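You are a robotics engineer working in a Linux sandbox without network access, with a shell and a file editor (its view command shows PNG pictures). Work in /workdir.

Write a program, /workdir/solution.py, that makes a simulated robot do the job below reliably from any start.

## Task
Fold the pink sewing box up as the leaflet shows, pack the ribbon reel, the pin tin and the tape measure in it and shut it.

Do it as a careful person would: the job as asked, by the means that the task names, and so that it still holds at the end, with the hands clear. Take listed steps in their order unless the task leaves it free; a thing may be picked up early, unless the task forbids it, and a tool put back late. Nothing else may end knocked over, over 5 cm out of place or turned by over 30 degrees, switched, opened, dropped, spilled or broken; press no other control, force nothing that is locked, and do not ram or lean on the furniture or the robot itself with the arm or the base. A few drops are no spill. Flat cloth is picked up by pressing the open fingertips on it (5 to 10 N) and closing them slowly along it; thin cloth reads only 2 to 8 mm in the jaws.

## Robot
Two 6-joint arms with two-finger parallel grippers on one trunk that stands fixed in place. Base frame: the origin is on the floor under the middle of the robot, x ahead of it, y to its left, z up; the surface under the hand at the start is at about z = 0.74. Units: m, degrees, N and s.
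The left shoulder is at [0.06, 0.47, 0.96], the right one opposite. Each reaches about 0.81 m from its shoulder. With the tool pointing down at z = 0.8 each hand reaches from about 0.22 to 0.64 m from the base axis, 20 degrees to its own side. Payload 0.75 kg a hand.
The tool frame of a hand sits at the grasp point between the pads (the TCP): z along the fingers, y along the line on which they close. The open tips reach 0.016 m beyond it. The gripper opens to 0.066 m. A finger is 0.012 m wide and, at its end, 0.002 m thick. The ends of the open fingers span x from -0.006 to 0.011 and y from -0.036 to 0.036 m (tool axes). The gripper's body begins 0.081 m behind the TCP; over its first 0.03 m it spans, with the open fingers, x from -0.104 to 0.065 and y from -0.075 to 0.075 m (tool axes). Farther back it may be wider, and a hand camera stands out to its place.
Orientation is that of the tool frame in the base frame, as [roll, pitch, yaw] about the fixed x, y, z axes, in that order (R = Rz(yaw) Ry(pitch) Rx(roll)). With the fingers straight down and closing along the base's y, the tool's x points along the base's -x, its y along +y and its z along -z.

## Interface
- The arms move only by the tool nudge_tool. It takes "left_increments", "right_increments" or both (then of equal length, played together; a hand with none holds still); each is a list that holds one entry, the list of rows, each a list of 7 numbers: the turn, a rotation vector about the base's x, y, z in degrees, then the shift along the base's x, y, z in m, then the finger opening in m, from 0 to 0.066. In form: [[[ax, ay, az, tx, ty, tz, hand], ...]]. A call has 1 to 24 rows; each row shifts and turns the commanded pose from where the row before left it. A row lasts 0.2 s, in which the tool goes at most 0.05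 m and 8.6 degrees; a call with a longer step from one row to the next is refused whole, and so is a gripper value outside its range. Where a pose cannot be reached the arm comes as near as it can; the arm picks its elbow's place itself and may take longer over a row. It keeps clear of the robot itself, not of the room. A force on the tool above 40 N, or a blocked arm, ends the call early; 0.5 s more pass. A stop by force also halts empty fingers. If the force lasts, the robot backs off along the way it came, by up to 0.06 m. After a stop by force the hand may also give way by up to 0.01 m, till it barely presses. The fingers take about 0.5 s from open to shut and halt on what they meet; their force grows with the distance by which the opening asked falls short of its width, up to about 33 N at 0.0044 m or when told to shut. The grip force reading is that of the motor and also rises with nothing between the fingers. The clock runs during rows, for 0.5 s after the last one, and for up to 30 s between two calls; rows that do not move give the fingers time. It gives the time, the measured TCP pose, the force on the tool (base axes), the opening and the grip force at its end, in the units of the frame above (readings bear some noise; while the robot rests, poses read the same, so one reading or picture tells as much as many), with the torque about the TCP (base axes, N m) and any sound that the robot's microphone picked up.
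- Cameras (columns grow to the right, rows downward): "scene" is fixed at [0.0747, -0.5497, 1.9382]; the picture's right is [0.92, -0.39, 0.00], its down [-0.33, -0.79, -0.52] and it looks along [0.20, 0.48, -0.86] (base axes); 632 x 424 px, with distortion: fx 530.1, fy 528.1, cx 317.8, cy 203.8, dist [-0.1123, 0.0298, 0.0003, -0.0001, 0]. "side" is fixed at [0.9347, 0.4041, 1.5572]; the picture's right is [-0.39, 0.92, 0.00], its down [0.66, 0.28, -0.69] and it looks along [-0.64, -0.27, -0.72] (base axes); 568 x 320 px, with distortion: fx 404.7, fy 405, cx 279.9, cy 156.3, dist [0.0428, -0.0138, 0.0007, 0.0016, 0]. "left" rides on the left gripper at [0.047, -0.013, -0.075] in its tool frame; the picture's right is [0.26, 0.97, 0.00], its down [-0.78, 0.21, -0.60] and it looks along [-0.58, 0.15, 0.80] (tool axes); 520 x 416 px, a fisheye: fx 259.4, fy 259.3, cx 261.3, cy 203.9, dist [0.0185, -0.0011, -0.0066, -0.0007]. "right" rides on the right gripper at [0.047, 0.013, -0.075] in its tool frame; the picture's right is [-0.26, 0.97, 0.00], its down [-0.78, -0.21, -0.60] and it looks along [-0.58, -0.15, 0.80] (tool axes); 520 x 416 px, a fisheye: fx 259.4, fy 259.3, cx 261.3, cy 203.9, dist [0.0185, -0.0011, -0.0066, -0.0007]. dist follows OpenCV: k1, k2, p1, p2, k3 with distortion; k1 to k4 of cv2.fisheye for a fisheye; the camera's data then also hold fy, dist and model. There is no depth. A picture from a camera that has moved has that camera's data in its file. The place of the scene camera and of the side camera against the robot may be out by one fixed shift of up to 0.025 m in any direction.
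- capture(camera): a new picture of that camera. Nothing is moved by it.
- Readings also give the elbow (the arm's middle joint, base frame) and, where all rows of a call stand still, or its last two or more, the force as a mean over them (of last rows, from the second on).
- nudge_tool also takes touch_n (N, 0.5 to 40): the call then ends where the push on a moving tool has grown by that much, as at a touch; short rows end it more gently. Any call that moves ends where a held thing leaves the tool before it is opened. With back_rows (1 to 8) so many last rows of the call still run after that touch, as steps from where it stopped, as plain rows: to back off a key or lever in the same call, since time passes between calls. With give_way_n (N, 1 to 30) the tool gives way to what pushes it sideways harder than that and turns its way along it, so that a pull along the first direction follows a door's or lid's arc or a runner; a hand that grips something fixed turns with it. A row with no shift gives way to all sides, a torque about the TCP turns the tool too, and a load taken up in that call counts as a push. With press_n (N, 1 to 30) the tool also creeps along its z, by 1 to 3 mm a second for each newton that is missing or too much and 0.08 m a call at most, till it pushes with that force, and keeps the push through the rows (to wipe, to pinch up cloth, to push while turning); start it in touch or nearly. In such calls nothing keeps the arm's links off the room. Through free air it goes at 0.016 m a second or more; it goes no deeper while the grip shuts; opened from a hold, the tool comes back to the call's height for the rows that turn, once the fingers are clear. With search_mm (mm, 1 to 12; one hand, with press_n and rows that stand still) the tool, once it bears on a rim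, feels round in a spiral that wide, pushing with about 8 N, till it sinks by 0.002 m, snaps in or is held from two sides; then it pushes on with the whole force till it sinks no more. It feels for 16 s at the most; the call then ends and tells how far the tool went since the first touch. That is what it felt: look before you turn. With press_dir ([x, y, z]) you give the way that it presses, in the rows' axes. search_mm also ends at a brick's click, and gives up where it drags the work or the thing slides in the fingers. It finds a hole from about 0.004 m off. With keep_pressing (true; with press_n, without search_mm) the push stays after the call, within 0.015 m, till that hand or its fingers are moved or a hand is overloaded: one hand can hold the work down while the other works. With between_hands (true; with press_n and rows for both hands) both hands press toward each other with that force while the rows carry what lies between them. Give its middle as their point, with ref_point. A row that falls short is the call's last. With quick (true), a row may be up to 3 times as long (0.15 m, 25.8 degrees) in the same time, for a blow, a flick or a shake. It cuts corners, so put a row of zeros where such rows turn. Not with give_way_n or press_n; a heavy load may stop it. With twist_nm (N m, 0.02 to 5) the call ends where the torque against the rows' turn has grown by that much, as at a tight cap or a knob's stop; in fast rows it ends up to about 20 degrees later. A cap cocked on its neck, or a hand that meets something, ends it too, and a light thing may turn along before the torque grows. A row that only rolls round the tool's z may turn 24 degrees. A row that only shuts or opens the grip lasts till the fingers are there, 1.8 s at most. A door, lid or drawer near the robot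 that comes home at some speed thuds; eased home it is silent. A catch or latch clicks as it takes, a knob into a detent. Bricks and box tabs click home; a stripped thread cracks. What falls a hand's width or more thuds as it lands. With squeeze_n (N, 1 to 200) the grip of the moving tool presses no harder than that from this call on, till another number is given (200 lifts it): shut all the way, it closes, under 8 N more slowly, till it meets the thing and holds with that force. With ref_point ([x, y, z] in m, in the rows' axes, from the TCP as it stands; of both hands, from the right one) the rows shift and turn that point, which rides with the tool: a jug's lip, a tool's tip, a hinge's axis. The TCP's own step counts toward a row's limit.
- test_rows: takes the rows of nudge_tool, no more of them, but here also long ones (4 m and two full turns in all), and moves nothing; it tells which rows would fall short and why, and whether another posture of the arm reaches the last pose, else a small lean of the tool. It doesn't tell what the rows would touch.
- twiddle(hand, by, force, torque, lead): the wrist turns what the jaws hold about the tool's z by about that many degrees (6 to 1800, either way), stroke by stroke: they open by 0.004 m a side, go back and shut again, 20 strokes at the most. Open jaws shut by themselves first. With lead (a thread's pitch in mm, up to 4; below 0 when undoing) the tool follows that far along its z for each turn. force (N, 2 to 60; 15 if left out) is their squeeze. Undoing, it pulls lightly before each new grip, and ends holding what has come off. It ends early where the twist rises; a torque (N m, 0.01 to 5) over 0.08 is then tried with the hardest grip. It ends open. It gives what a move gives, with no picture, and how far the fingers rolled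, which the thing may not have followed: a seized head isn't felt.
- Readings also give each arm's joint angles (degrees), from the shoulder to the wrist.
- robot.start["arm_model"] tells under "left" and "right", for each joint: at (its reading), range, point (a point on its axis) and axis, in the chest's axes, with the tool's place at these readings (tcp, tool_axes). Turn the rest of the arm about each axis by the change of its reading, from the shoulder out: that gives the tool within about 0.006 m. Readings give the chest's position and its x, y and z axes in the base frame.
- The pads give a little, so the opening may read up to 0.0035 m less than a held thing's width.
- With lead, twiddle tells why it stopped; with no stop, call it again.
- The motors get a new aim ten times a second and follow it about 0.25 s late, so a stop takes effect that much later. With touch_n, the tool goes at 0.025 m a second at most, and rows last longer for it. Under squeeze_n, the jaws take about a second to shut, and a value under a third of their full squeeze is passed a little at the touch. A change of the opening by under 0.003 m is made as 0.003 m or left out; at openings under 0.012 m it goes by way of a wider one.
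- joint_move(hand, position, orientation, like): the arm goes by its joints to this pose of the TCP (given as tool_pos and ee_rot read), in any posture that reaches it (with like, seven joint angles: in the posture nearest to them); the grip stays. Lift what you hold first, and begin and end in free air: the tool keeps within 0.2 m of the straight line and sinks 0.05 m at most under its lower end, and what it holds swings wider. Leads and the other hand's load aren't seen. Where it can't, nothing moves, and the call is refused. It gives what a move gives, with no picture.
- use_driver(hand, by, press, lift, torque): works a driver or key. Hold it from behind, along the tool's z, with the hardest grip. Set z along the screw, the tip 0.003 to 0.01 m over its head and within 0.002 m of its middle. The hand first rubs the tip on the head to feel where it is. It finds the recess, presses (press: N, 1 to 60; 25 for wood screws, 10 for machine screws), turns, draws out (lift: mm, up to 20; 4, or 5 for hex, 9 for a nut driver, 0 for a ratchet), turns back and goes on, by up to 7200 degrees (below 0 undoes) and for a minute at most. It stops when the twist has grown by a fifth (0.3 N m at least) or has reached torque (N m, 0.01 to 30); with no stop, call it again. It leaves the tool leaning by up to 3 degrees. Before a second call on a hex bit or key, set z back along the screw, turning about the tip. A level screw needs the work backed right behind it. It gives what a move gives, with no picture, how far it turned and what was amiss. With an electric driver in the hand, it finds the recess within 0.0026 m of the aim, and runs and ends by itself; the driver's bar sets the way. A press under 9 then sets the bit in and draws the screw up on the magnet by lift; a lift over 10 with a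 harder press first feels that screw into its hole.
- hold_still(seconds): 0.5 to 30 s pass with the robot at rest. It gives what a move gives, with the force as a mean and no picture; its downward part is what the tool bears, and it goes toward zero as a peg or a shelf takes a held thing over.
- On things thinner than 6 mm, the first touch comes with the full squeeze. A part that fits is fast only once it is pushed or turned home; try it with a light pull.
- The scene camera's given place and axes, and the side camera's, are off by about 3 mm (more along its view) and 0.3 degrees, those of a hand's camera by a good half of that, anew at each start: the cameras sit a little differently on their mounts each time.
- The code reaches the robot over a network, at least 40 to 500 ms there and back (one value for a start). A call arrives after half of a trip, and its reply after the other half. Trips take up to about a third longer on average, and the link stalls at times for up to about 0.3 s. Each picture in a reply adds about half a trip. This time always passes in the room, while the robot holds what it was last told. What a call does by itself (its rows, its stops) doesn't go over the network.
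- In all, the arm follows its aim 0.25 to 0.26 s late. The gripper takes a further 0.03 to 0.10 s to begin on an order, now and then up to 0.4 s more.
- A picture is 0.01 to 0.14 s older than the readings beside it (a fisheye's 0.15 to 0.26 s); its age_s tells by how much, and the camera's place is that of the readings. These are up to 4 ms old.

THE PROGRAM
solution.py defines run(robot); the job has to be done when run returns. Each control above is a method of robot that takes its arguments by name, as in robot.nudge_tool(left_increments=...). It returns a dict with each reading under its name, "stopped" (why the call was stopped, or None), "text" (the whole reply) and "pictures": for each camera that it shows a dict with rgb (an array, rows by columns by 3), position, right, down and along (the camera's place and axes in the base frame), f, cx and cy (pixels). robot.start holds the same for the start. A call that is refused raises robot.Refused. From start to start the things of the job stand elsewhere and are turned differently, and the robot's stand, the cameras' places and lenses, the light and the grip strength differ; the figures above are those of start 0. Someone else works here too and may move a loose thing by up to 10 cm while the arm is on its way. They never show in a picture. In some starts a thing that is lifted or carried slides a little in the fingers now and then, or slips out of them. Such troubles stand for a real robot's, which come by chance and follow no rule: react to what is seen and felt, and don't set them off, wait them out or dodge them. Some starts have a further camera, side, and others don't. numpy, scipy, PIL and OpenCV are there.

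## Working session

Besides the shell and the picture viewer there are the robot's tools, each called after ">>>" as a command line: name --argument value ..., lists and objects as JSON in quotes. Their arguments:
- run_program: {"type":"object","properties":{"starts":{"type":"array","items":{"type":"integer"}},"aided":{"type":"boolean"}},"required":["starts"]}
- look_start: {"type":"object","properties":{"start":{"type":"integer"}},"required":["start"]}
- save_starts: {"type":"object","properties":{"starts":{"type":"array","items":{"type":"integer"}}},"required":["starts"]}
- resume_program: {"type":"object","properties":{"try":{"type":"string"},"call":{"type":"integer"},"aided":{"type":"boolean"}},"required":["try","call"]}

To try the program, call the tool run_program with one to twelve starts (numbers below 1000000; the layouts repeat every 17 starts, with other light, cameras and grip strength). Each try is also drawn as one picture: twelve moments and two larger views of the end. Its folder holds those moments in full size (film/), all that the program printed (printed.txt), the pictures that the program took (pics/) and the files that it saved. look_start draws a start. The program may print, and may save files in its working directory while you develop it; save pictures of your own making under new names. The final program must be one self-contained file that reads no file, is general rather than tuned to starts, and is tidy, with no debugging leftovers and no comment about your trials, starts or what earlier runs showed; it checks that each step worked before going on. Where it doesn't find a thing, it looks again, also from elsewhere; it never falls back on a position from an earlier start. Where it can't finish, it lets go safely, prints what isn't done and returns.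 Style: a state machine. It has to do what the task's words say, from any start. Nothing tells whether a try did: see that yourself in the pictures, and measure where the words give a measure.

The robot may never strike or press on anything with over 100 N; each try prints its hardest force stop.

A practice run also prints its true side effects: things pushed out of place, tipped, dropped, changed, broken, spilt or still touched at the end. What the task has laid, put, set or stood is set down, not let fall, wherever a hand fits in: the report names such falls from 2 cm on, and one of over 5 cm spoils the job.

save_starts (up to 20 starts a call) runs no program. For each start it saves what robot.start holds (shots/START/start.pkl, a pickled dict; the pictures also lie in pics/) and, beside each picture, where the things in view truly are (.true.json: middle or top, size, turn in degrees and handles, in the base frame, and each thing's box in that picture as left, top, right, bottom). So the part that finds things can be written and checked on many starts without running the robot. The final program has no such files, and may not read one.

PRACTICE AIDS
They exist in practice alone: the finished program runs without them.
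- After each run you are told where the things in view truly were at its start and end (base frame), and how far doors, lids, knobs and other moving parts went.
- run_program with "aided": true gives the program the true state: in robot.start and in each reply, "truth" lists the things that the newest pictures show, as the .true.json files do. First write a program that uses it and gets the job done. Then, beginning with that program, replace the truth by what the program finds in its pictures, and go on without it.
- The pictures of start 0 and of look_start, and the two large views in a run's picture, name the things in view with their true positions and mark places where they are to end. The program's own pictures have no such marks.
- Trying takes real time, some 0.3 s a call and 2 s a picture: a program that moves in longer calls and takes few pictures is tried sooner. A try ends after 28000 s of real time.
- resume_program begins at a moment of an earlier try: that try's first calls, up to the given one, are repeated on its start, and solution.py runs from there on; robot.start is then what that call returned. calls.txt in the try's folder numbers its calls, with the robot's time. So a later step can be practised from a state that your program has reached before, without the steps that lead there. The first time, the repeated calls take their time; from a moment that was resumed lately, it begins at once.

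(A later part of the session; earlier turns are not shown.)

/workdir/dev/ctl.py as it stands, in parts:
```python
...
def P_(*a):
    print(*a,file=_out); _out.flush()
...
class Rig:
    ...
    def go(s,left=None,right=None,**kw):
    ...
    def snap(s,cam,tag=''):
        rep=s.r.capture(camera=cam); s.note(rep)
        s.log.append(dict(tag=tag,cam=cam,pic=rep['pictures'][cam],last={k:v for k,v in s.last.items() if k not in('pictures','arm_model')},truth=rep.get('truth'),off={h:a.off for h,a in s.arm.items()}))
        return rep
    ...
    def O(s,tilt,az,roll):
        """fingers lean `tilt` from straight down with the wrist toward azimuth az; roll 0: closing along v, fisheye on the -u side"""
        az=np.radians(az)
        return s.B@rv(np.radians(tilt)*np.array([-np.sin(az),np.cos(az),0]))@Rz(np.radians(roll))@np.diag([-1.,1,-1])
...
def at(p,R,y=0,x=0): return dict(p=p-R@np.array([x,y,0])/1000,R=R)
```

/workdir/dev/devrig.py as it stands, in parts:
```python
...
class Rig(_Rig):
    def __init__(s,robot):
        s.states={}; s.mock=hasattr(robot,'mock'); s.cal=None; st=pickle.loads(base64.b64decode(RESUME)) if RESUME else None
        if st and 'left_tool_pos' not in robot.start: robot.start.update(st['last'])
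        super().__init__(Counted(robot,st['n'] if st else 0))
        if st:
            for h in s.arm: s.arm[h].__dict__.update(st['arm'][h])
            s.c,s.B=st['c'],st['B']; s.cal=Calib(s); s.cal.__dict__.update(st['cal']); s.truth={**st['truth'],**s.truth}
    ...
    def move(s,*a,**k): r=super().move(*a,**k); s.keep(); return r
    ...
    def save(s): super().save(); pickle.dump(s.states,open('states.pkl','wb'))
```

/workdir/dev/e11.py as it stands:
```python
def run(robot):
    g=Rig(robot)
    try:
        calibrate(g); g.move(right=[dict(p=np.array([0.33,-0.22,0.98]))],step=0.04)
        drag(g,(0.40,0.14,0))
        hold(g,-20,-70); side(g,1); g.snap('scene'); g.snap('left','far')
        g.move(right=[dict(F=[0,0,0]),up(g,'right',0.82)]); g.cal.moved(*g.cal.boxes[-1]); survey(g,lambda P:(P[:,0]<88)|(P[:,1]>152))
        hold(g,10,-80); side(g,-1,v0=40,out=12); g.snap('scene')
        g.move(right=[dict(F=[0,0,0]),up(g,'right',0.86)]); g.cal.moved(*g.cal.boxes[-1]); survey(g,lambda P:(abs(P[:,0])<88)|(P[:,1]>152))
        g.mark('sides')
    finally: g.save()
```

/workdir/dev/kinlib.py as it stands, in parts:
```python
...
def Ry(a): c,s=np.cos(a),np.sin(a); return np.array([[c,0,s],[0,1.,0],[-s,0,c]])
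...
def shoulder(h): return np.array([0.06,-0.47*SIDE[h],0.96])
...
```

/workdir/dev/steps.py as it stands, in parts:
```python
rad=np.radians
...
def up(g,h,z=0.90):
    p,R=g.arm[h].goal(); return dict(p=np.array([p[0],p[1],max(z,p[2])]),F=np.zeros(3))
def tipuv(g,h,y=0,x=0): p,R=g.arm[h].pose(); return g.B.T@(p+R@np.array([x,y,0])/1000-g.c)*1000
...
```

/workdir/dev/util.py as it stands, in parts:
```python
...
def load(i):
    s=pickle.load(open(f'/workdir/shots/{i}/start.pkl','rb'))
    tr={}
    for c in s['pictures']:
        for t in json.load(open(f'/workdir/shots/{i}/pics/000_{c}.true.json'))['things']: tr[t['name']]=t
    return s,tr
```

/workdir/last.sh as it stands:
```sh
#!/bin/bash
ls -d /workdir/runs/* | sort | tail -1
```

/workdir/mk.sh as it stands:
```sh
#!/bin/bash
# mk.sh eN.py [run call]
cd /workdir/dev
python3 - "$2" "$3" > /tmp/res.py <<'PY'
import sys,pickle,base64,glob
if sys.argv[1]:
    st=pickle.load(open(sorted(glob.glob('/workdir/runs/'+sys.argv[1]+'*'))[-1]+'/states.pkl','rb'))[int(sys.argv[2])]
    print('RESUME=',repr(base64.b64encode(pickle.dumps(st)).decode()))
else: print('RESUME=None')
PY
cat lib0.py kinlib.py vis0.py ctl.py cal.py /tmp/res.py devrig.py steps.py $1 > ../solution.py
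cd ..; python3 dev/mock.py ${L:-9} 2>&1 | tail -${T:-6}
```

>>> run_program --starts '[15]' --aided true

```text
start 15: the program crashed; ended at 0 s after 0 calls; force stops 0; side effects: none; picture: runs/018_start15/film.png
truly, at the start (base frame, m): pink sewing box middle [0.404, 0.082, 0.741], turned -2.0 degrees; ribbon reel middle [0.492, -0.251, 0.753], turned -86.0 degrees; pink sewing box inside top [0.404, 0.084, 0.743], turned -2.0 degrees; pin tin middle [0.409, -0.272, 0.753], turned -72.0 degrees; tape measure middle [0.328, -0.295, 0.753], turned -66.0 degrees; pink sewing box left side middle [0.287, 0.086, 0.741], turned to 0.0 degrees (shut 90.0, open 0.0); notions tray middle [0.409, -0.272, 0.744], turned -76.0 degrees; pink sewing box left front ear middle [0.283, -0.037, 0.741], turned to -0.0 degrees (shut 90.0, open 0.0); pink sewing box front wall middle [0.399, -0.039, 0.741], turned to -0.0 degrees (shut 90.0, open 0.0); pink sewing box wall top middle [0.399, -0.067, 0.741], turned to -0.0 degrees (shut 90.0, open 0.0); pink sewing box left back ear middle [0.292, 0.206, 0.741], turned to 0.0 degrees (shut 90.0, open 0.0); pink sewing box inner wall middle [0.398, -0.095, 0.741], turned to 0.0 degrees (shut 90.0, open 0.0); pink sewing box back wall middle [0.408, 0.203, 0.741], turned to -0.0 degrees (shut 90.0, open 0.0); pink sewing box right side middle [0.52, 0.078, 0.741], turned to 0.0 degrees (shut 90.0, open 0.0); pink sewing box right front ear middle [0.515, -0.044, 0.741], turned to -0.0 degrees (shut 90.0, open 0.0); black test lead middle [0.717, -0.45, 0.758]
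truly, at the end (base frame, m): pink sewing box middle [0.404, 0.082, 0.741], turned -2.0 degrees; ribbon reel middle [0.492, -0.251, 0.753], turned -86.0 degrees; pink sewing box inside top [0.404, 0.084, 0.743], turned -2.0 degrees; pin tin middle [0.409, -0.272, 0.753], turned -72.0 degrees; tape measure middle [0.328, -0.295, 0.753], turned -66.0 degrees; pink sewing box left side middle [0.287, 0.086, 0.741], turned to 0.0 degrees (shut 90.0, open 0.0); notions tray middle [0.409, -0.272, 0.744], turned -76.0 degrees; pink sewing box left front ear middle [0.283, -0.037, 0.741], turned to -0.0 degrees (shut 90.0, open 0.0); pink sewing box front wall middle [0.399, -0.039, 0.741], turned to -0.0 degrees (shut 90.0, open 0.0); pink sewing box wall top middle [0.399, -0.067, 0.741], turned to -0.0 degrees (shut 90.0, open 0.0); pink sewing box left back ear middle [0.292, 0.206, 0.741], turned to 0.0 degrees (shut 90.0, open 0.0); pink sewing box inner wall middle [0.398, -0.095, 0.741], turned to 0.0 degrees (shut 90.0, open 0.0); pink sewing box back wall middle [0.408, 0.203, 0.741], turned to -0.0 degrees (shut 90.0, open 0.0); pink sewing box right side middle [0.52, 0.078, 0.741], turned to 0.0 degrees (shut 90.0, open 0.0); pink sewing box right front ear middle [0.515, -0.044, 0.741], turned to -0.0 degrees (shut 90.0, open 0.0); black test lead middle [0.717, -0.45, 0.758]
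truly, parts that move: pink sewing box left side turns from 90 (shut) to 0 (open) degrees: 0 at the start, 0 to 0 on the way, 0 at the end; pink sewing box left front ear turns from 90 (shut) to 0 (open) degrees: -0 at the start, -0 to -0 on the way, -0 at the end; pink sewing box front wall turns from 90 (shut) to 0 (open) degrees: -0 at the start, -0 to -0 on the way, -0 at the end; pink sewing box wall top turns from 90 (shut) to 0 (open) degrees: -0 at the start, -0 to -0 on the way, -0 at the end; pink sewing box left back ear turns from 90 (shut) to 0 (open) degrees: 0 at the start, 0 to 0 on the way, 0 at the end; pink sewing box inner wall turns from 90 (shut) to 0 (open) degrees: 0 at the start, 0 to 0 on the way, 0 at the end; pink sewing box back wall turns from 90 (shut) to 0 (open) degrees: -0 at the start, -0 to -0 on the way, -0 at the end; pink sewing box right side turns from 90 (shut) to 0 (open) degrees: 0 at the start, 0 to 0 on the way, 0 at the end
Traceback (most recent call last):
  File "solution.py", line 378, in run
    calibrate(g); g.move(right=[dict(p=np.array([0.33,-0.22,0.98]))],step=0.04)
    ~~~~~~~~~^^^
  File "solution.py", line 323, in calibrate
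    g.mark('cal')
    ~~~~~~^^^^^^^
  File "solution.py", line 305, in mark
    if s.mock: s.r.r.tag=t; s.r.r.OFF.update({h:a.off for h,a in s.arm.items()})
                            ^^^^^^^^^^^^^^^^
AttributeError: 'function' object has no attribute 'update'
```

```bash
cd /workdir && cat $(./last.sh)/out.txt | cut -c1-170
```

```text
== call 0 cal
```

```bash
cd /workdir && sed -i "s/s.mock=hasattr(robot,'mock')/s.mock=getattr(robot,'mock',None) is True/" dev/devrig.py && L="15" T=1 ./mk.sh e11.py
```

```text
start 15 calls 42 time 99.6
```

>>> run_program --starts '[15]' --aided true

```text
start 15: the program ran to its end; ended at 135 s after 71 calls; force stops 0; side effects: none; picture: runs/019_start15/film.png
truly, at the start (base frame, m): pink sewing box middle [0.404, 0.082, 0.741], turned -2.0 degrees; ribbon reel middle [0.492, -0.251, 0.753], turned -86.0 degrees; pink sewing box inside top [0.404, 0.084, 0.743], turned -2.0 degrees; pin tin middle [0.409, -0.272, 0.753], turned -72.0 degrees; tape measure middle [0.328, -0.295, 0.753], turned -66.0 degrees; pink sewing box left side middle [0.287, 0.086, 0.741], turned to 0.0 degrees (shut 90.0, open 0.0); notions tray middle [0.409, -0.272, 0.744], turned -76.0 degrees; pink sewing box left front ear middle [0.283, -0.037, 0.741], turned to -0.0 degrees (shut 90.0, open 0.0); pink sewing box front wall middle [0.399, -0.039, 0.741], turned to -0.0 degrees (shut 90.0, open 0.0); pink sewing box wall top middle [0.399, -0.067, 0.741], turned to -0.0 degrees (shut 90.0, open 0.0); pink sewing box left back ear middle [0.292, 0.206, 0.741], turned to 0.0 degrees (shut 90.0, open 0.0); pink sewing box inner wall middle [0.398, -0.095, 0.741], turned to 0.0 degrees (shut 90.0, open 0.0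); pink sewing box back wall middle [0.408, 0.203, 0.741], turned to -0.0 degrees (shut 90.0, open 0.0); pink sewing box right side middle [0.52, 0.078, 0.741], turned to 0.0 degrees (shut 90.0, open 0.0); pink sewing box right front ear middle [0.515, -0.044, 0.741], turned to -0.0 degrees (shut 90.0, open 0.0); black test lead middle [0.717, -0.45, 0.758]
truly, at the end (base frame, m): pink sewing box middle [0.397, 0.144, 0.742], turned 0.0 degrees; ribbon reel middle [0.492, -0.251, 0.753], turned -86.0 degrees; pink sewing box inside top [0.397, 0.145, 0.743], turned 0.0 degrees; pin tin middle [0.409, -0.272, 0.753], turned -72.0 degrees; tape measure middle [0.328, -0.295, 0.753], turned -66.0 degrees; pink sewing box front wall middle [0.397, 0.022, 0.742], turned to 0.0 degrees (shut 90.0, open 0.0); pink sewing box wall top middle [0.397, -0.006, 0.742], turned to 0.0 degrees (shut 90.0, open 0.0); pink sewing box inner wall middle [0.398, -0.033, 0.742], turned to -0.0 degrees (shut 90.0, open 0.0); pink sewing box right front ear middle [0.513, 0.022, 0.743], turned to 0.0 degrees (shut 90.0, open 0.0); pink sewing box left front ear middle [0.281, 0.02, 0.742], turned to 0.0 degrees (shut 90.0, open 0.0); pink sewing box right side middle [0.513, 0.144, 0.743], turned to 2.7 degrees (shut 90.0, open 0.0); pink sewing box left side middle [0.28, 0.143, 0.742], turned to 0.0 degrees (shut 90.0, open 0.0); pink sewing box back wall middle [0.396, 0.265, 0.742], turned to -0.0 degrees (shut 90.0, open 0.0); pink sewing box lid middle [0.395, 0.381, 0.741], turned to 0.0 degrees (shut 90.0, open 0.0); pink sewing box left back ear middle [0.28, 0.264, 0.742], turned to 0.0 degrees (shut 90.0, open 0.0); pink sewing box left lid wing middle [0.289, 0.384, 0.742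], turned to 0.0 degrees (shut 90.0, open 0.0)
truly, parts that move: pink sewing box left side turns from 90 (shut) to 0 (open) degrees: 0 at the start, 0 to 0 on the way, 0 at the end; pink sewing box left front ear turns from 90 (shut) to 0 (open) degrees: -0 at the start, -0 to -0 on the way, 0 at the end; pink sewing box front wall turns from 90 (shut) to 0 (open) degrees: -0 at the start, -0 to -0 on the way, 0 at the end; pink sewing box wall top turns from 90 (shut) to 0 (open) degrees: -0 at the start, -0 to -0 on the way, 0 at the end; pink sewing box left back ear turns from 90 (shut) to 0 (open) degrees: 0 at the start, 0 to 0 on the way, 0 at the end; pink sewing box inner wall turns from 90 (shut) to 0 (open) degrees: 0 at the start, 0 to 0 on the way, -0 at the end; pink sewing box back wall turns from 90 (shut) to 0 (open) degrees: -0 at the start, -0 to -0 on the way, -0 at the end; pink sewing box right side turns from 90 (shut) to 0 (open) degrees: 0 at the start, 0 to 2.7 on the way, 2.7 at the end
```

```bash
cd /workdir && cat $(./last.sh)/out.txt | cut -c1-170
```

```text
  look left start 248 0.22
  look right start 68 0.07
== call 2 cal
  look left cal 208 0.21
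  look right cal 206 0.14
  look left cal 182 0.23
  look right cal 186 0.17
  look left cal 185 0.28
  look right cal 283 0.14
  look left cal 152 0.24
  look right cal 191 0.14
left [ 0.75 -0.63  0.39 -0.07 -1.13 -4.21] [ 0.3 -1.2 -0.9] [-0.14 -0.06  0.02]
right [-0.09  0.38 -0.38 -2.28  3.16  0.24] [ 0.   0.3 -2.4] [-0.01 -0.01 -0.  ]
res 0.53
   est  [401.5  76.6] -2.5
    {} [0.404, 0.082, 0.741] -2.0 0
== call 15 drag (0, 0)
dragged t=27.2 l p [-3.2 67.8  5.9] err [1.1 4.5 2.9] [0.1 0.2 0.3] F [  8.8 -10.9   4.5] q [43 41 88  0 52  2] o 0.0657
  look left survey 201 0.25
   est  [401.2 134.6] -3.0
    {} [0.403, 0.14, 0.742] -2.0 0
== call 23 drag (30, 290)
dragged t=38.7 l p [ 10.5 295.6   5.7] err [-2.6 -1.   2.7] [-0.   0.4  0.8] F [12.2 -1.9  7.3] q [  6  28 115   0  39   7] o 0.066
  look left survey 200 0.23
   est  [394.9 138.3] -1.0
    {} [0.397, 0.144, 0.742] 0.0 0
hold t=52.0 r p [-18.4 -65.1   6.8] err [-0.9  0.4  0.8] [0.1 0.1 0.3] F [ 9.9 20.  19.5] q [60 51 73  3 23 -1] o 0.0489
== call 33 side1
down finger [152.8  19.2   6.9] F [-20.9  10.5  15.4] hold [-18.4 -65.4   6.6]
    {} [0.397, 0.143, 0.741] 0.0 0
push finger [141.8  22.3   7.4] F [25.5 -1.5 -7.4] hold [-18.4 -66.4   6.7]
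    {} [0.396, 0.143, 0.741] 0.0 0
25 finger [120.1  11.7  22.5] F [15.2 -6.  -5.6] hold [-17.8 -66.9   6.7]
    {'rs': 2.7} [0.395, 0.143, 0.741] 1.0 0
45 finger [115.3  12.1  39.5] F [15.7 -5.7 -5.7] hold [-17.9 -66.8   6.8]
    {'rs': 2.7} [0.395, 0.143, 0.741] 1.0 0
125 finger [62.2 16.5 36.8] F [12.7 -4.2 -5.6] hold [-17.9 -66.8   6.8]
    {'rs': 2.7} [0.395, 0.143, 0.741] 1.0 0
142 finger [55.3 19.8 26.4] F [12.1 -3.6 -5.2] hold [-18.  -66.8   6.8]
    {'rs': 2.7} [0.395, 0.143, 0.741] 1.0 0
held finger [55.3 19.8 26.4] F [12.1 -3.6 -5.2] hold [-18.  -66.8   6.8]
    {'rs': 2.7} [0.395, 0.143, 0.741] 1.0 0
off finger [116.8  21.2 126.8] F [-1.9 -0.5 -5.4] hold [-17.9 -66.6   6.8]
    {'rs': 2.7} [0.395, 0.143, 0.741] 1.0 0
  look left survey 115 0.13
   est  [394.2 138.1] 0.4
    {'rs': 2.7} [0.395, 0.143, 0.742] 1.0 0
hold t=92.2 r p [ 12.5 -75.6   6.9] err [-0.3  0.1  0.9] [ 0.2  0.1 -0.1] F [10.  14.2 19.7] q [57 52 70  3 24  0] o 0.0489
== call 53 side-1
down finger [-149.8   39.3    2.5] F [-11.5  14.8  20.7] hold [ 12.6 -75.8   6.8]
    {'rs': 2.7} [0.395, 0.143, 0.741] 1.0 0
push finger [-138.5   41.7    2.6] F [-14.3   8.2   6.4] hold [ 11.3 -75.3   6.6]
    {'rs': 2.7} [0.396, 0.143, 0.741] 1.0 0
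25 finger [-125.4   39.4   26.9] F [-0.7  0.7 -7.6] hold [ 10.8 -75.2   6.7]
    {'rs': 2.7} [0.397, 0.143, 0.741] 0.0 0
45 finger [-120.5   39.9   39.9] F [-1.7  1.6 -7.2] hold [ 10.7 -75.5   6.7]
    {'rs': 2.7} [0.397, 0.143, 0.741] 0.0 0
125 finger [-65.5  40.5  36.4] F [-7.1  6.9  3.2] hold [ 10.7 -75.5   6.7]
    {'rs': 2.7} [0.397, 0.143, 0.741] 0.0 0
142 finger [-60.6  41.7  24.7] F [-6.3  6.9  3.6] hold [ 10.6 -75.5   6.7]
    {'rs': 2.7} [0.396, 0.143, 0.741] 0.0 0
held finger [-60.6  41.7  24.7] F [-6.3  6.9  3.6] hold [ 10.6 -75.5   6.7]
    {'rs': 2.7} [0.396, 0.143, 0.741] 0.0 0
off finger [-118.1   38.9  123.1] F [ 0.1  0.9 -6.6] hold [ 10.5 -75.8   6.6]
    {'rs': 2.7} [0.396, 0.143, 0.741] 0.0 0
  look left survey 84 0.21
   est  [395.  137.8] -0.4
    {'rs': 2.7} [0.397, 0.144, 0.742] 0.0 0
== call 71 sides
```

```bash
cd /workdir && cat > dev/e12.py <<'EOF'
def trial(g,sg,v0,N,out,t0,tag):
    W,B=g.W,g.B
    for t in range(t0,48):
        R=B@Ry(rad(sg*out))@B.T@g.O(t,90,-90); y=33*np.sign((R[:,1]@B[:,0])*sg); x=6*(t>0)
        if np.linalg.norm(at(W(sg*153,v0,0),R,y,x)['p']-0.216*R[:,2]-shoulder('left'))<0.55: break
    dz=[0]; U=B[:,0]*sg; Z=np.array([0,0,1.]); P_('---',tag,N,out,t)
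    def f(u,z,**k): return dict(at(W(sg*u,v0,z+dz[0]),R,y,x),**k)
    def sh(t): P_(t,tipuv(g,'left',y,x).round(1),np.round(B.T@g.last['left_wrist_force'],1),g.arm['left'].s.astype(int),g.truth['pink sewing box right side']['now'],g.truth['pink sewing box']['centre'])
    g.go(left=[up(g,'left',0.78),f(151,40,g=0.066),f(151,14,step=0.025)],step=0.04,turn=8)
    for z in (10,8,6,4,2,0): g.move(left=[f(151,z)],still=1); sh(f'z{z}') if tag==0 else 0
    dz[0]=tipuv(g,'left',y,x)[2]
    g.move(left=[f(151,0,F=-2*Z),f(141,0,step=0.003)],still=1); sh('edge')
    g.move(left=[f(141,0,F=-N*U-Z,n=4)],right=[dict(F=0.7*N*U-20*Z,n=4)],still=1); sh('push'); g.snap('left',f'push{tag}')
    for z in (1,2.5,4,6,9):
        g.move(left=[f(141,z,F=-N*U)],still=1); sh(f'z{z}')
        if z in (2.5,9): g.snap('left',f'z{z} {tag}')
    g.move(left=[f(150,9,F=[0,0,0],n=3),f(150,30)],right=[dict(F=-20*Z)],still=1); sh('off')
def run(robot):
    g=Rig(robot)
    try:
        trial(g,1,20,4,18,20,0); trial(g,1,20,8,18,20,1); trial(g,1,20,8,28,20,2)
    finally: g.save()
EOF
L=15 ./mk.sh e12.py 019 33
```

```text
40  {'table left': 5}
41  {'table left': 8}
42  {'table left': 8}
43  {'table left': 10}
44  {'table left': 11}
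start 15 calls 47 time 112.9
```

>>> resume_program --try "019_start15" --call 33 --aided true

```text
start 15: the program ran to its end; ended at 115 s after 59 calls; force stops 0; side effects: sewing box is still touched; picture: runs/020_start15/film.png
truly, at the start (base frame, m): pink sewing box middle [0.404, 0.082, 0.741], turned -2.0 degrees; ribbon reel middle [0.492, -0.251, 0.753], turned -86.0 degrees; pink sewing box inside top [0.404, 0.084, 0.743], turned -2.0 degrees; pin tin middle [0.409, -0.272, 0.753], turned -72.0 degrees; tape measure middle [0.328, -0.295, 0.753], turned -66.0 degrees; pink sewing box left side middle [0.287, 0.086, 0.741], turned to 0.0 degrees (shut 90.0, open 0.0); notions tray middle [0.409, -0.272, 0.744], turned -76.0 degrees; pink sewing box left front ear middle [0.283, -0.037, 0.741], turned to -0.0 degrees (shut 90.0, open 0.0); pink sewing box front wall middle [0.399, -0.039, 0.741], turned to -0.0 degrees (shut 90.0, open 0.0); pink sewing box wall top middle [0.399, -0.067, 0.741], turned to -0.0 degrees (shut 90.0, open 0.0); pink sewing box left back ear middle [0.292, 0.206, 0.741], turned to 0.0 degrees (shut 90.0, open 0.0); pink sewing box inner wall middle [0.398, -0.095, 0.741], turned to 0.0 degrees (shut 90.0, open 0.0); pink sewing box back wall middle [0.408, 0.203, 0.741], turned to -0.0 degrees (shut 90.0, open 0.0); pink sewing box right side middle [0.52, 0.078, 0.741], turned to 0.0 degrees (shut 90.0, open 0.0); pink sewing box right front ear middle [0.515, -0.044, 0.741], turned to -0.0 degrees (shut 90.0, open 0.0); black test lead middle [0.717, -0.45, 0.758]
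truly, at the end (base frame, m): pink sewing box middle [0.392, 0.142, 0.741], turned 2.0 degrees; ribbon reel middle [0.492, -0.251, 0.753], turned -86.0 degrees; pink sewing box inside top [0.392, 0.144, 0.743], turned 2.0 degrees; pin tin middle [0.409, -0.272, 0.753], turned -72.0 degrees; tape measure middle [0.328, -0.295, 0.753], turned -66.0 degrees; pink sewing box front wall middle [0.396, 0.021, 0.742], turned to 0.0 degrees (shut 90.0, open 0.0); pink sewing box right side middle [0.508, 0.146, 0.741], turned to -0.0 degrees (shut 90.0, open 0.0); pink sewing box wall top middle [0.397, -0.007, 0.742], turned to -0.0 degrees (shut 90.0, open 0.0); pink sewing box inner wall middle [0.398, -0.034, 0.742], turned to -0.0 degrees (shut 90.0, open 0.0); pink sewing box left front ear middle [0.28, 0.016, 0.742], turned to 0.0 degrees (shut 90.0, open 0.0); pink sewing box right back ear middle [0.504, 0.267, 0.742], turned to 0.0 degrees (shut 90.0, open 0.0); pink sewing box left side middle [0.276, 0.138, 0.742], turned to 0.0 degrees (shut 90.0, open 0.0); pink sewing box right front ear middle [0.512, 0.024, 0.742], turned to 0.0 degrees (shut 90.0, open 0.0); pink sewing box back wall middle [0.388, 0.263, 0.741], turned to 0.0 degrees (shut 90.0, open 0.0); pink sewing box left back ear middle [0.272, 0.259, 0.742], turned to 0.0 degrees (shut 90.0, open 0.0); pink sewing box right lid wing middle [0.49, 0.386, 0.742], turned to 0.0 degrees (shut 90.0, open 0.0)
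truly, parts that move: pink sewing box left side turns from 90 (shut) to 0 (open) degrees: 0 at the start, 0 to 0 on the way, 0 at the end; pink sewing box left front ear turns from 90 (shut) to 0 (open) degrees: -0 at the start, -0 to -0 on the way, 0 at the end; pink sewing box front wall turns from 90 (shut) to 0 (open) degrees: -0 at the start, -0 to -0 on the way, 0 at the end; pink sewing box wall top turns from 90 (shut) to 0 (open) degrees: -0 at the start, -0 to -0 on the way, -0 at the end; pink sewing box left back ear turns from 90 (shut) to 0 (open) degrees: 0 at the start, 0 to 0 on the way, 0 at the end; pink sewing box inner wall turns from 90 (shut) to 0 (open) degrees: 0 at the start, 0 to 0 on the way, -0 at the end; pink sewing box back wall turns from 90 (shut) to 0 (open) degrees: -0 at the start, -0 to -0 on the way, 0 at the end; pink sewing box right side turns from 90 (shut) to 0 (open) degrees: 0 at the start, 0 to 9.8 on the way, -0 at the end
```

```bash
cd /workdir && cat $(./last.sh)/out.txt | cut -c1-170; cat > zoom.py <<'EOF'
import sys,pickle,cv2,numpy as np,glob
run=sorted(glob.glob('/workdir/runs/*'+(sys.argv[1] if sys.argv[1]!='-' else '')+'*'))[-1]; log=pickle.load(open(run+'/log.pkl','rb'))
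sel=eval(sys.argv[2]); x,y,w,h,k,n=map(int,sys.argv[3:9]); ims=[]
for i in sel:
    if i>=len(log): continue
    l=log[i]; im=cv2.resize((255*(l['pic']['rgb'][y:y+h,x:x+w]/255.)**0.7).astype(np.uint8),None,fx=k,fy=k,interpolation=cv2.INTER_CUBIC); cv2.putText(im,f"{i} {l['tag']}",(5,20),0,0.6,(255,255,0),2); ims.append(im)
while len(ims)%n: ims.append(ims[0]*0)
cv2.imwrite('/workdir/v/a.png',np.vstack([np.hstack(ims[i:i+n]) for i in range(0,len(ims),n)])[...,::-1])
EOF
python3 zoom.py - "range(9)" 130 130 260 140 2 3
```

```text
--- 0 4 18 37
z10 [150.3  20.9   9. ] [-15.1   4.1   4.9] [-1  1 -1 -1 -1 -1] 0.0 [0.397, 0.143, 0.741]
z8 [150.5  20.    7.6] [ 4.2 -2.1  3.1] [-1  1  1  1 -1 -1] 0.0 [0.397, 0.143, 0.741]
z6 [151.4  19.8   7.2] [-18.1   6.2   7.4] [-1  1 -1  1 -1  1] 0.0 [0.397, 0.143, 0.741]
z4 [151.7  19.9   6.9] [12.1  0.   9. ] [ 1  1  1  1 -1 -1] 0.0 [0.397, 0.143, 0.741]
z2 [151.8  19.8   7. ] [-18.3   6.2   9.1] [ 1  1 -1 -1 -1  1] 0.0 [0.397, 0.143, 0.741]
z0 [151.9  19.8   7. ] [-15.7   7.6  11.5] [ 1  1 -1 -1 -1 -1] 0.0 [0.397, 0.143, 0.741]
edge [142.7  22.2   7. ] [19.7 -5.4 -6.5] [ 1 -1  1  1 -1 -1] 0.0 [0.397, 0.143, 0.741]
push [141.3  22.7   7.9] [10.6 -0.5 -4.3] [ 1 -1  1  1 -1 -1] 1.0 [0.396, 0.143, 0.741]
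z1 [141.2  22.4   8.8] [14.8 -0.3 -6.1] [ 1 -1  1  1  1  1] 2.0 [0.396, 0.143, 0.741]
z2.5 [140.9  22.6  10.3] [ 9.2  0.8 -6.7] [ 1 -1  1  1  1  1] 3.6 [0.395, 0.142, 0.741]
z4 [140.6  22.7  11.1] [12.8 -0.7 -7.2] [ 1 -1  1  1  1  1] 4.7 [0.395, 0.142, 0.741]
z6 [140.7  23.   12.1] [ 9.1  1.2 -7.5] [ 1 -1  1 -1  1  1] 6.0 [0.395, 0.142, 0.741]
z9 [140.   23.   14.5] [13.6 -0.4 -8.6] [ 1 -1  1 -1  1  1] 8.8 [0.395, 0.142, 0.741]
off [147.8  20.9  36.1] [11.5 -5.4 -5.8] [-1 -1  1 -1  1  1] -0.0 [0.395, 0.142, 0.741]
--- 1 8 18 37
edge [142.   21.8   7.1] [17.3 -4.1 -5.3] [ 1 -1  1  1 -1 -1] -0.0 [0.395, 0.143, 0.741]
push [140.1  21.9   7.5] [13.7  2.6 -5. ] [ 1 -1  1  1 -1 -1] 0.6 [0.395, 0.143, 0.741]
z1 [140.1  22.1   9.5] [25.9 -0.7 -7.4] [ 1 -1  1  1  1  1] 2.9 [0.395, 0.143, 0.741]
z2.5 [139.8  22.3  10.9] [25.5 -1.1 -7. ] [ 1 -1  1  1  1  1] 4.6 [0.395, 0.143, 0.741]
z4 [139.3  22.2  12.2] [25.6 -1.  -7.1] [ 1 -1  1  1  1  1] 6.0 [0.394, 0.142, 0.741]
z6 [139.   22.5  12.6] [25.4 -1.5 -7.4] [ 1 -1  1 -1  1  1] 6.4 [0.394, 0.142, 0.741]
z9 [138.6  22.6  14.6] [26.4 -1.8 -8.9] [ 1 -1  1 -1  1  1] 8.6 [0.394, 0.142, 0.741]
off [146.7  20.1  37.3] [14.5 -5.  -4.9] [-1 -1  1 -1  1  1] -0.0 [0.393, 0.142, 0.741]
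--- 2 8 28 47
edge [143.8  21.6   7.8] [17.9 -3.4 -5.2] [ 1 -1  1  1 -1 -1] -0.0 [0.393, 0.142, 0.741]
push [139.1  20.4   9.7] [ 5.5  3.3 -4.7] [ 1 -1  1  1 -1 -1] 2.2 [0.393, 0.142, 0.741]
z1 [138.9  20.7  10.4] [20.8  0.5 -7.1] [ 1 -1  1  1  1  1] 2.8 [0.393, 0.142, 0.741]
z2.5 [138.8  20.7  11.4] [25.1 -1.9 -8.7] [ 1 -1  1  1  1  1] 4.1 [0.393, 0.142, 0.741]
z4 [138.6  20.8  12.2] [19.3  0.4 -8.8] [ 1 -1  1  1  1  1] 5.1 [0.393, 0.142, 0.741]
z6 [138.3  20.7  13.3] [22.7 -0.2 -8.7] [ 1 -1  1  1  1  1] 6.5 [0.393, 0.142, 0.741]
z9 [137.8  20.8  15.6] [25.  -2.8 -8.9] [ 1 -1  1 -1  1  1] 9.3 [0.393, 0.142, 0.741]
off [148.4  20.4  36.5] [ 6.7 -2.  -6.4] [-1 -1  1 -1  1  1] -0.0 [0.392, 0.142, 0.741]
```

View /workdir/v/a.png

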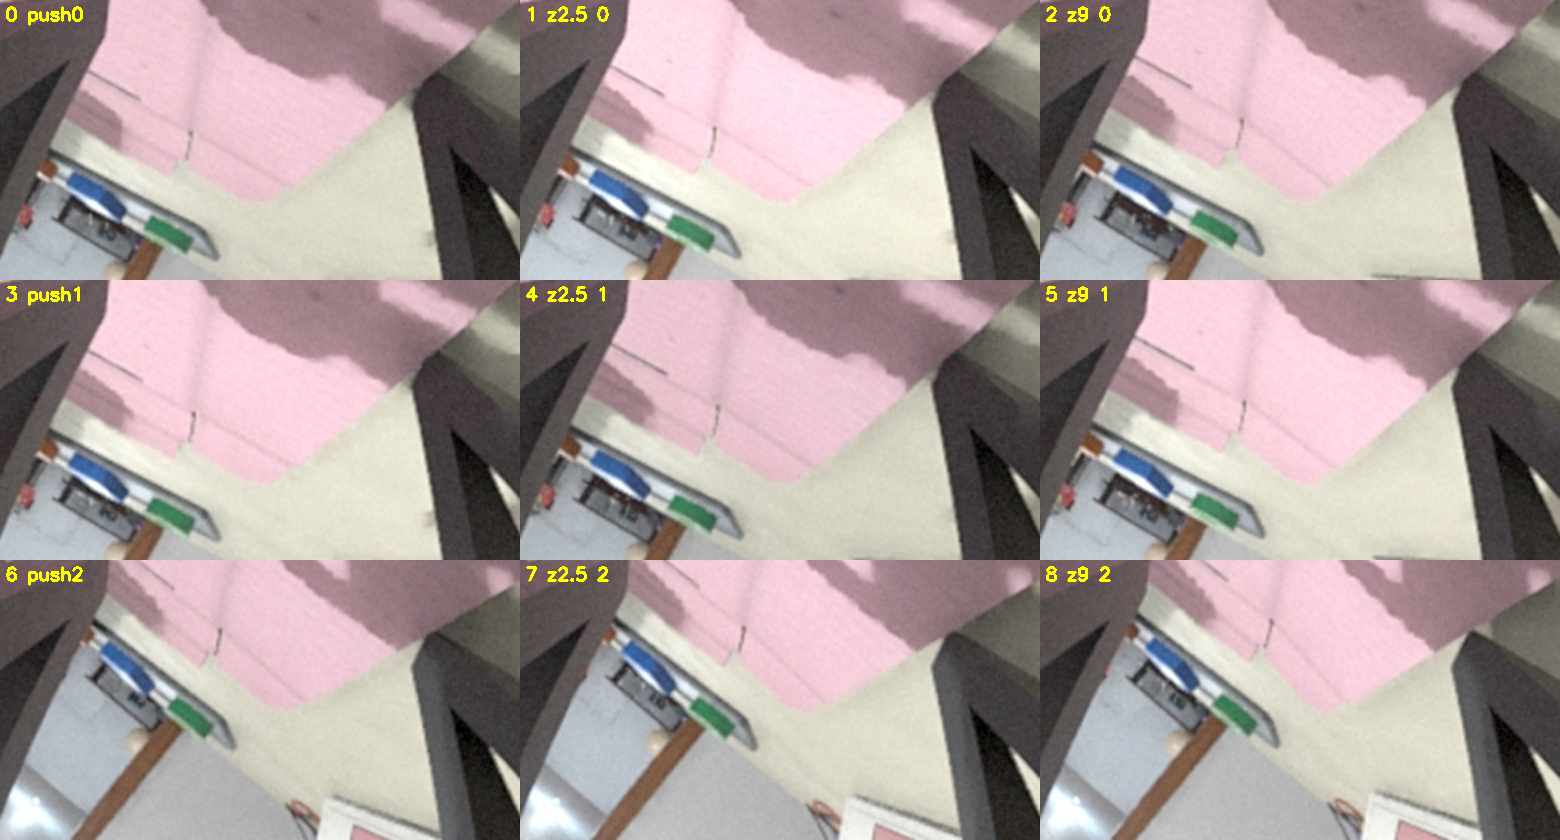

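```bash
cd /workdir && cat > dev/e12.py <<'EOF'
def trial(g,sg,v0,N,out,t0,tag):
    W,B=g.W,g.B; name='pink sewing box '+('right' if sg>0 else 'left')+' side'
    for t in range(t0,48):
        R=B@Ry(rad(sg*out))@B.T@g.O(t,90,-90*sg); y=33*np.sign((R[:,1]@B[:,0])*sg); x=6*(t>0)
        if np.linalg.norm(at(W(sg*153,v0,0),R,y,x)['p']-0.216*R[:,2]-shoulder('left'))<0.55: break
    dz=[0]; U=B[:,0]*sg; Z=np.array([0,0,1.]); P_('---',tag,N,out,t)
    def f(u,z,**k): return dict(at(W(sg*u,v0,z+dz[0]),R,y,x),**k)
    def arc(th,r,n,**k): a=rad(th); return f(91.5+r*np.cos(a)+1.5*np.sin(a),1.5+r*np.sin(a)-1.5*np.cos(a),F=-n*U,**k)
    def sh(t):
        p=tipuv(g,'left',y,x); a=rad(g.truth[name]['now']); d=np.array([sg*p[0]-91.5,p[2]-dz[0]-1.5]); P_(t,'th',g.truth[name]['now'],'r,n',round(d@[np.cos(a),np.sin(a)],1),round(d@[-np.sin(a),np.cos(a)],1),'v',p[1].round(1),np.round(B.T@g.last['left_wrist_force']),g.arm['left'].s.astype(int),g.truth['pink sewing box']['centre'][0])
    g.go(left=[up(g,'left',0.88),f(151,110,g=0.066),f(151,14,step=0.025)],step=0.04,turn=8)
    g.move(left=[f(151,0,step=0.004)],still=2); dz[0]=tipuv(g,'left',y,x)[2]; P_('dz',dz)
    g.move(left=[f(151,0,F=-2*Z),f(141,0,step=0.003)],still=1); sh('edge')
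    g.move(left=[f(141,0,F=-N*U-Z,n=4)],right=[dict(F=0.7*N*U-20*Z,n=4)],still=1); sh('push')
    for th in range(3,46,3):
        g.move(left=[arc(th,49.5,N)],still=1); sh(f'{th}')
        if g.truth[name]['now']<th-12: break
    g.snap('left',f'end{tag}')
    g.move(left=[f(135,60,F=[0,0,0],n=3),f(135,110)],right=[dict(F=-20*Z)],still=1); sh('off')
def run(robot):
    g=Rig(robot)
    try:
        trial(g,1,20,8,18,20,0); trial(g,-1,40,8,12,0,1)
    finally: g.save()
EOF
L=15 ./mk.sh e12.py 019 33
```

```text
14  {'platform left': 3, 'LIMIT left': array([ 60.,  24., 126., -25.,  27., 177.])}
15  {'platform left': 8}
16  {'platform left': 7}
17  {'platform left': 6}
18  {'hands': 21}
start 15 calls 24 time 91.2
```

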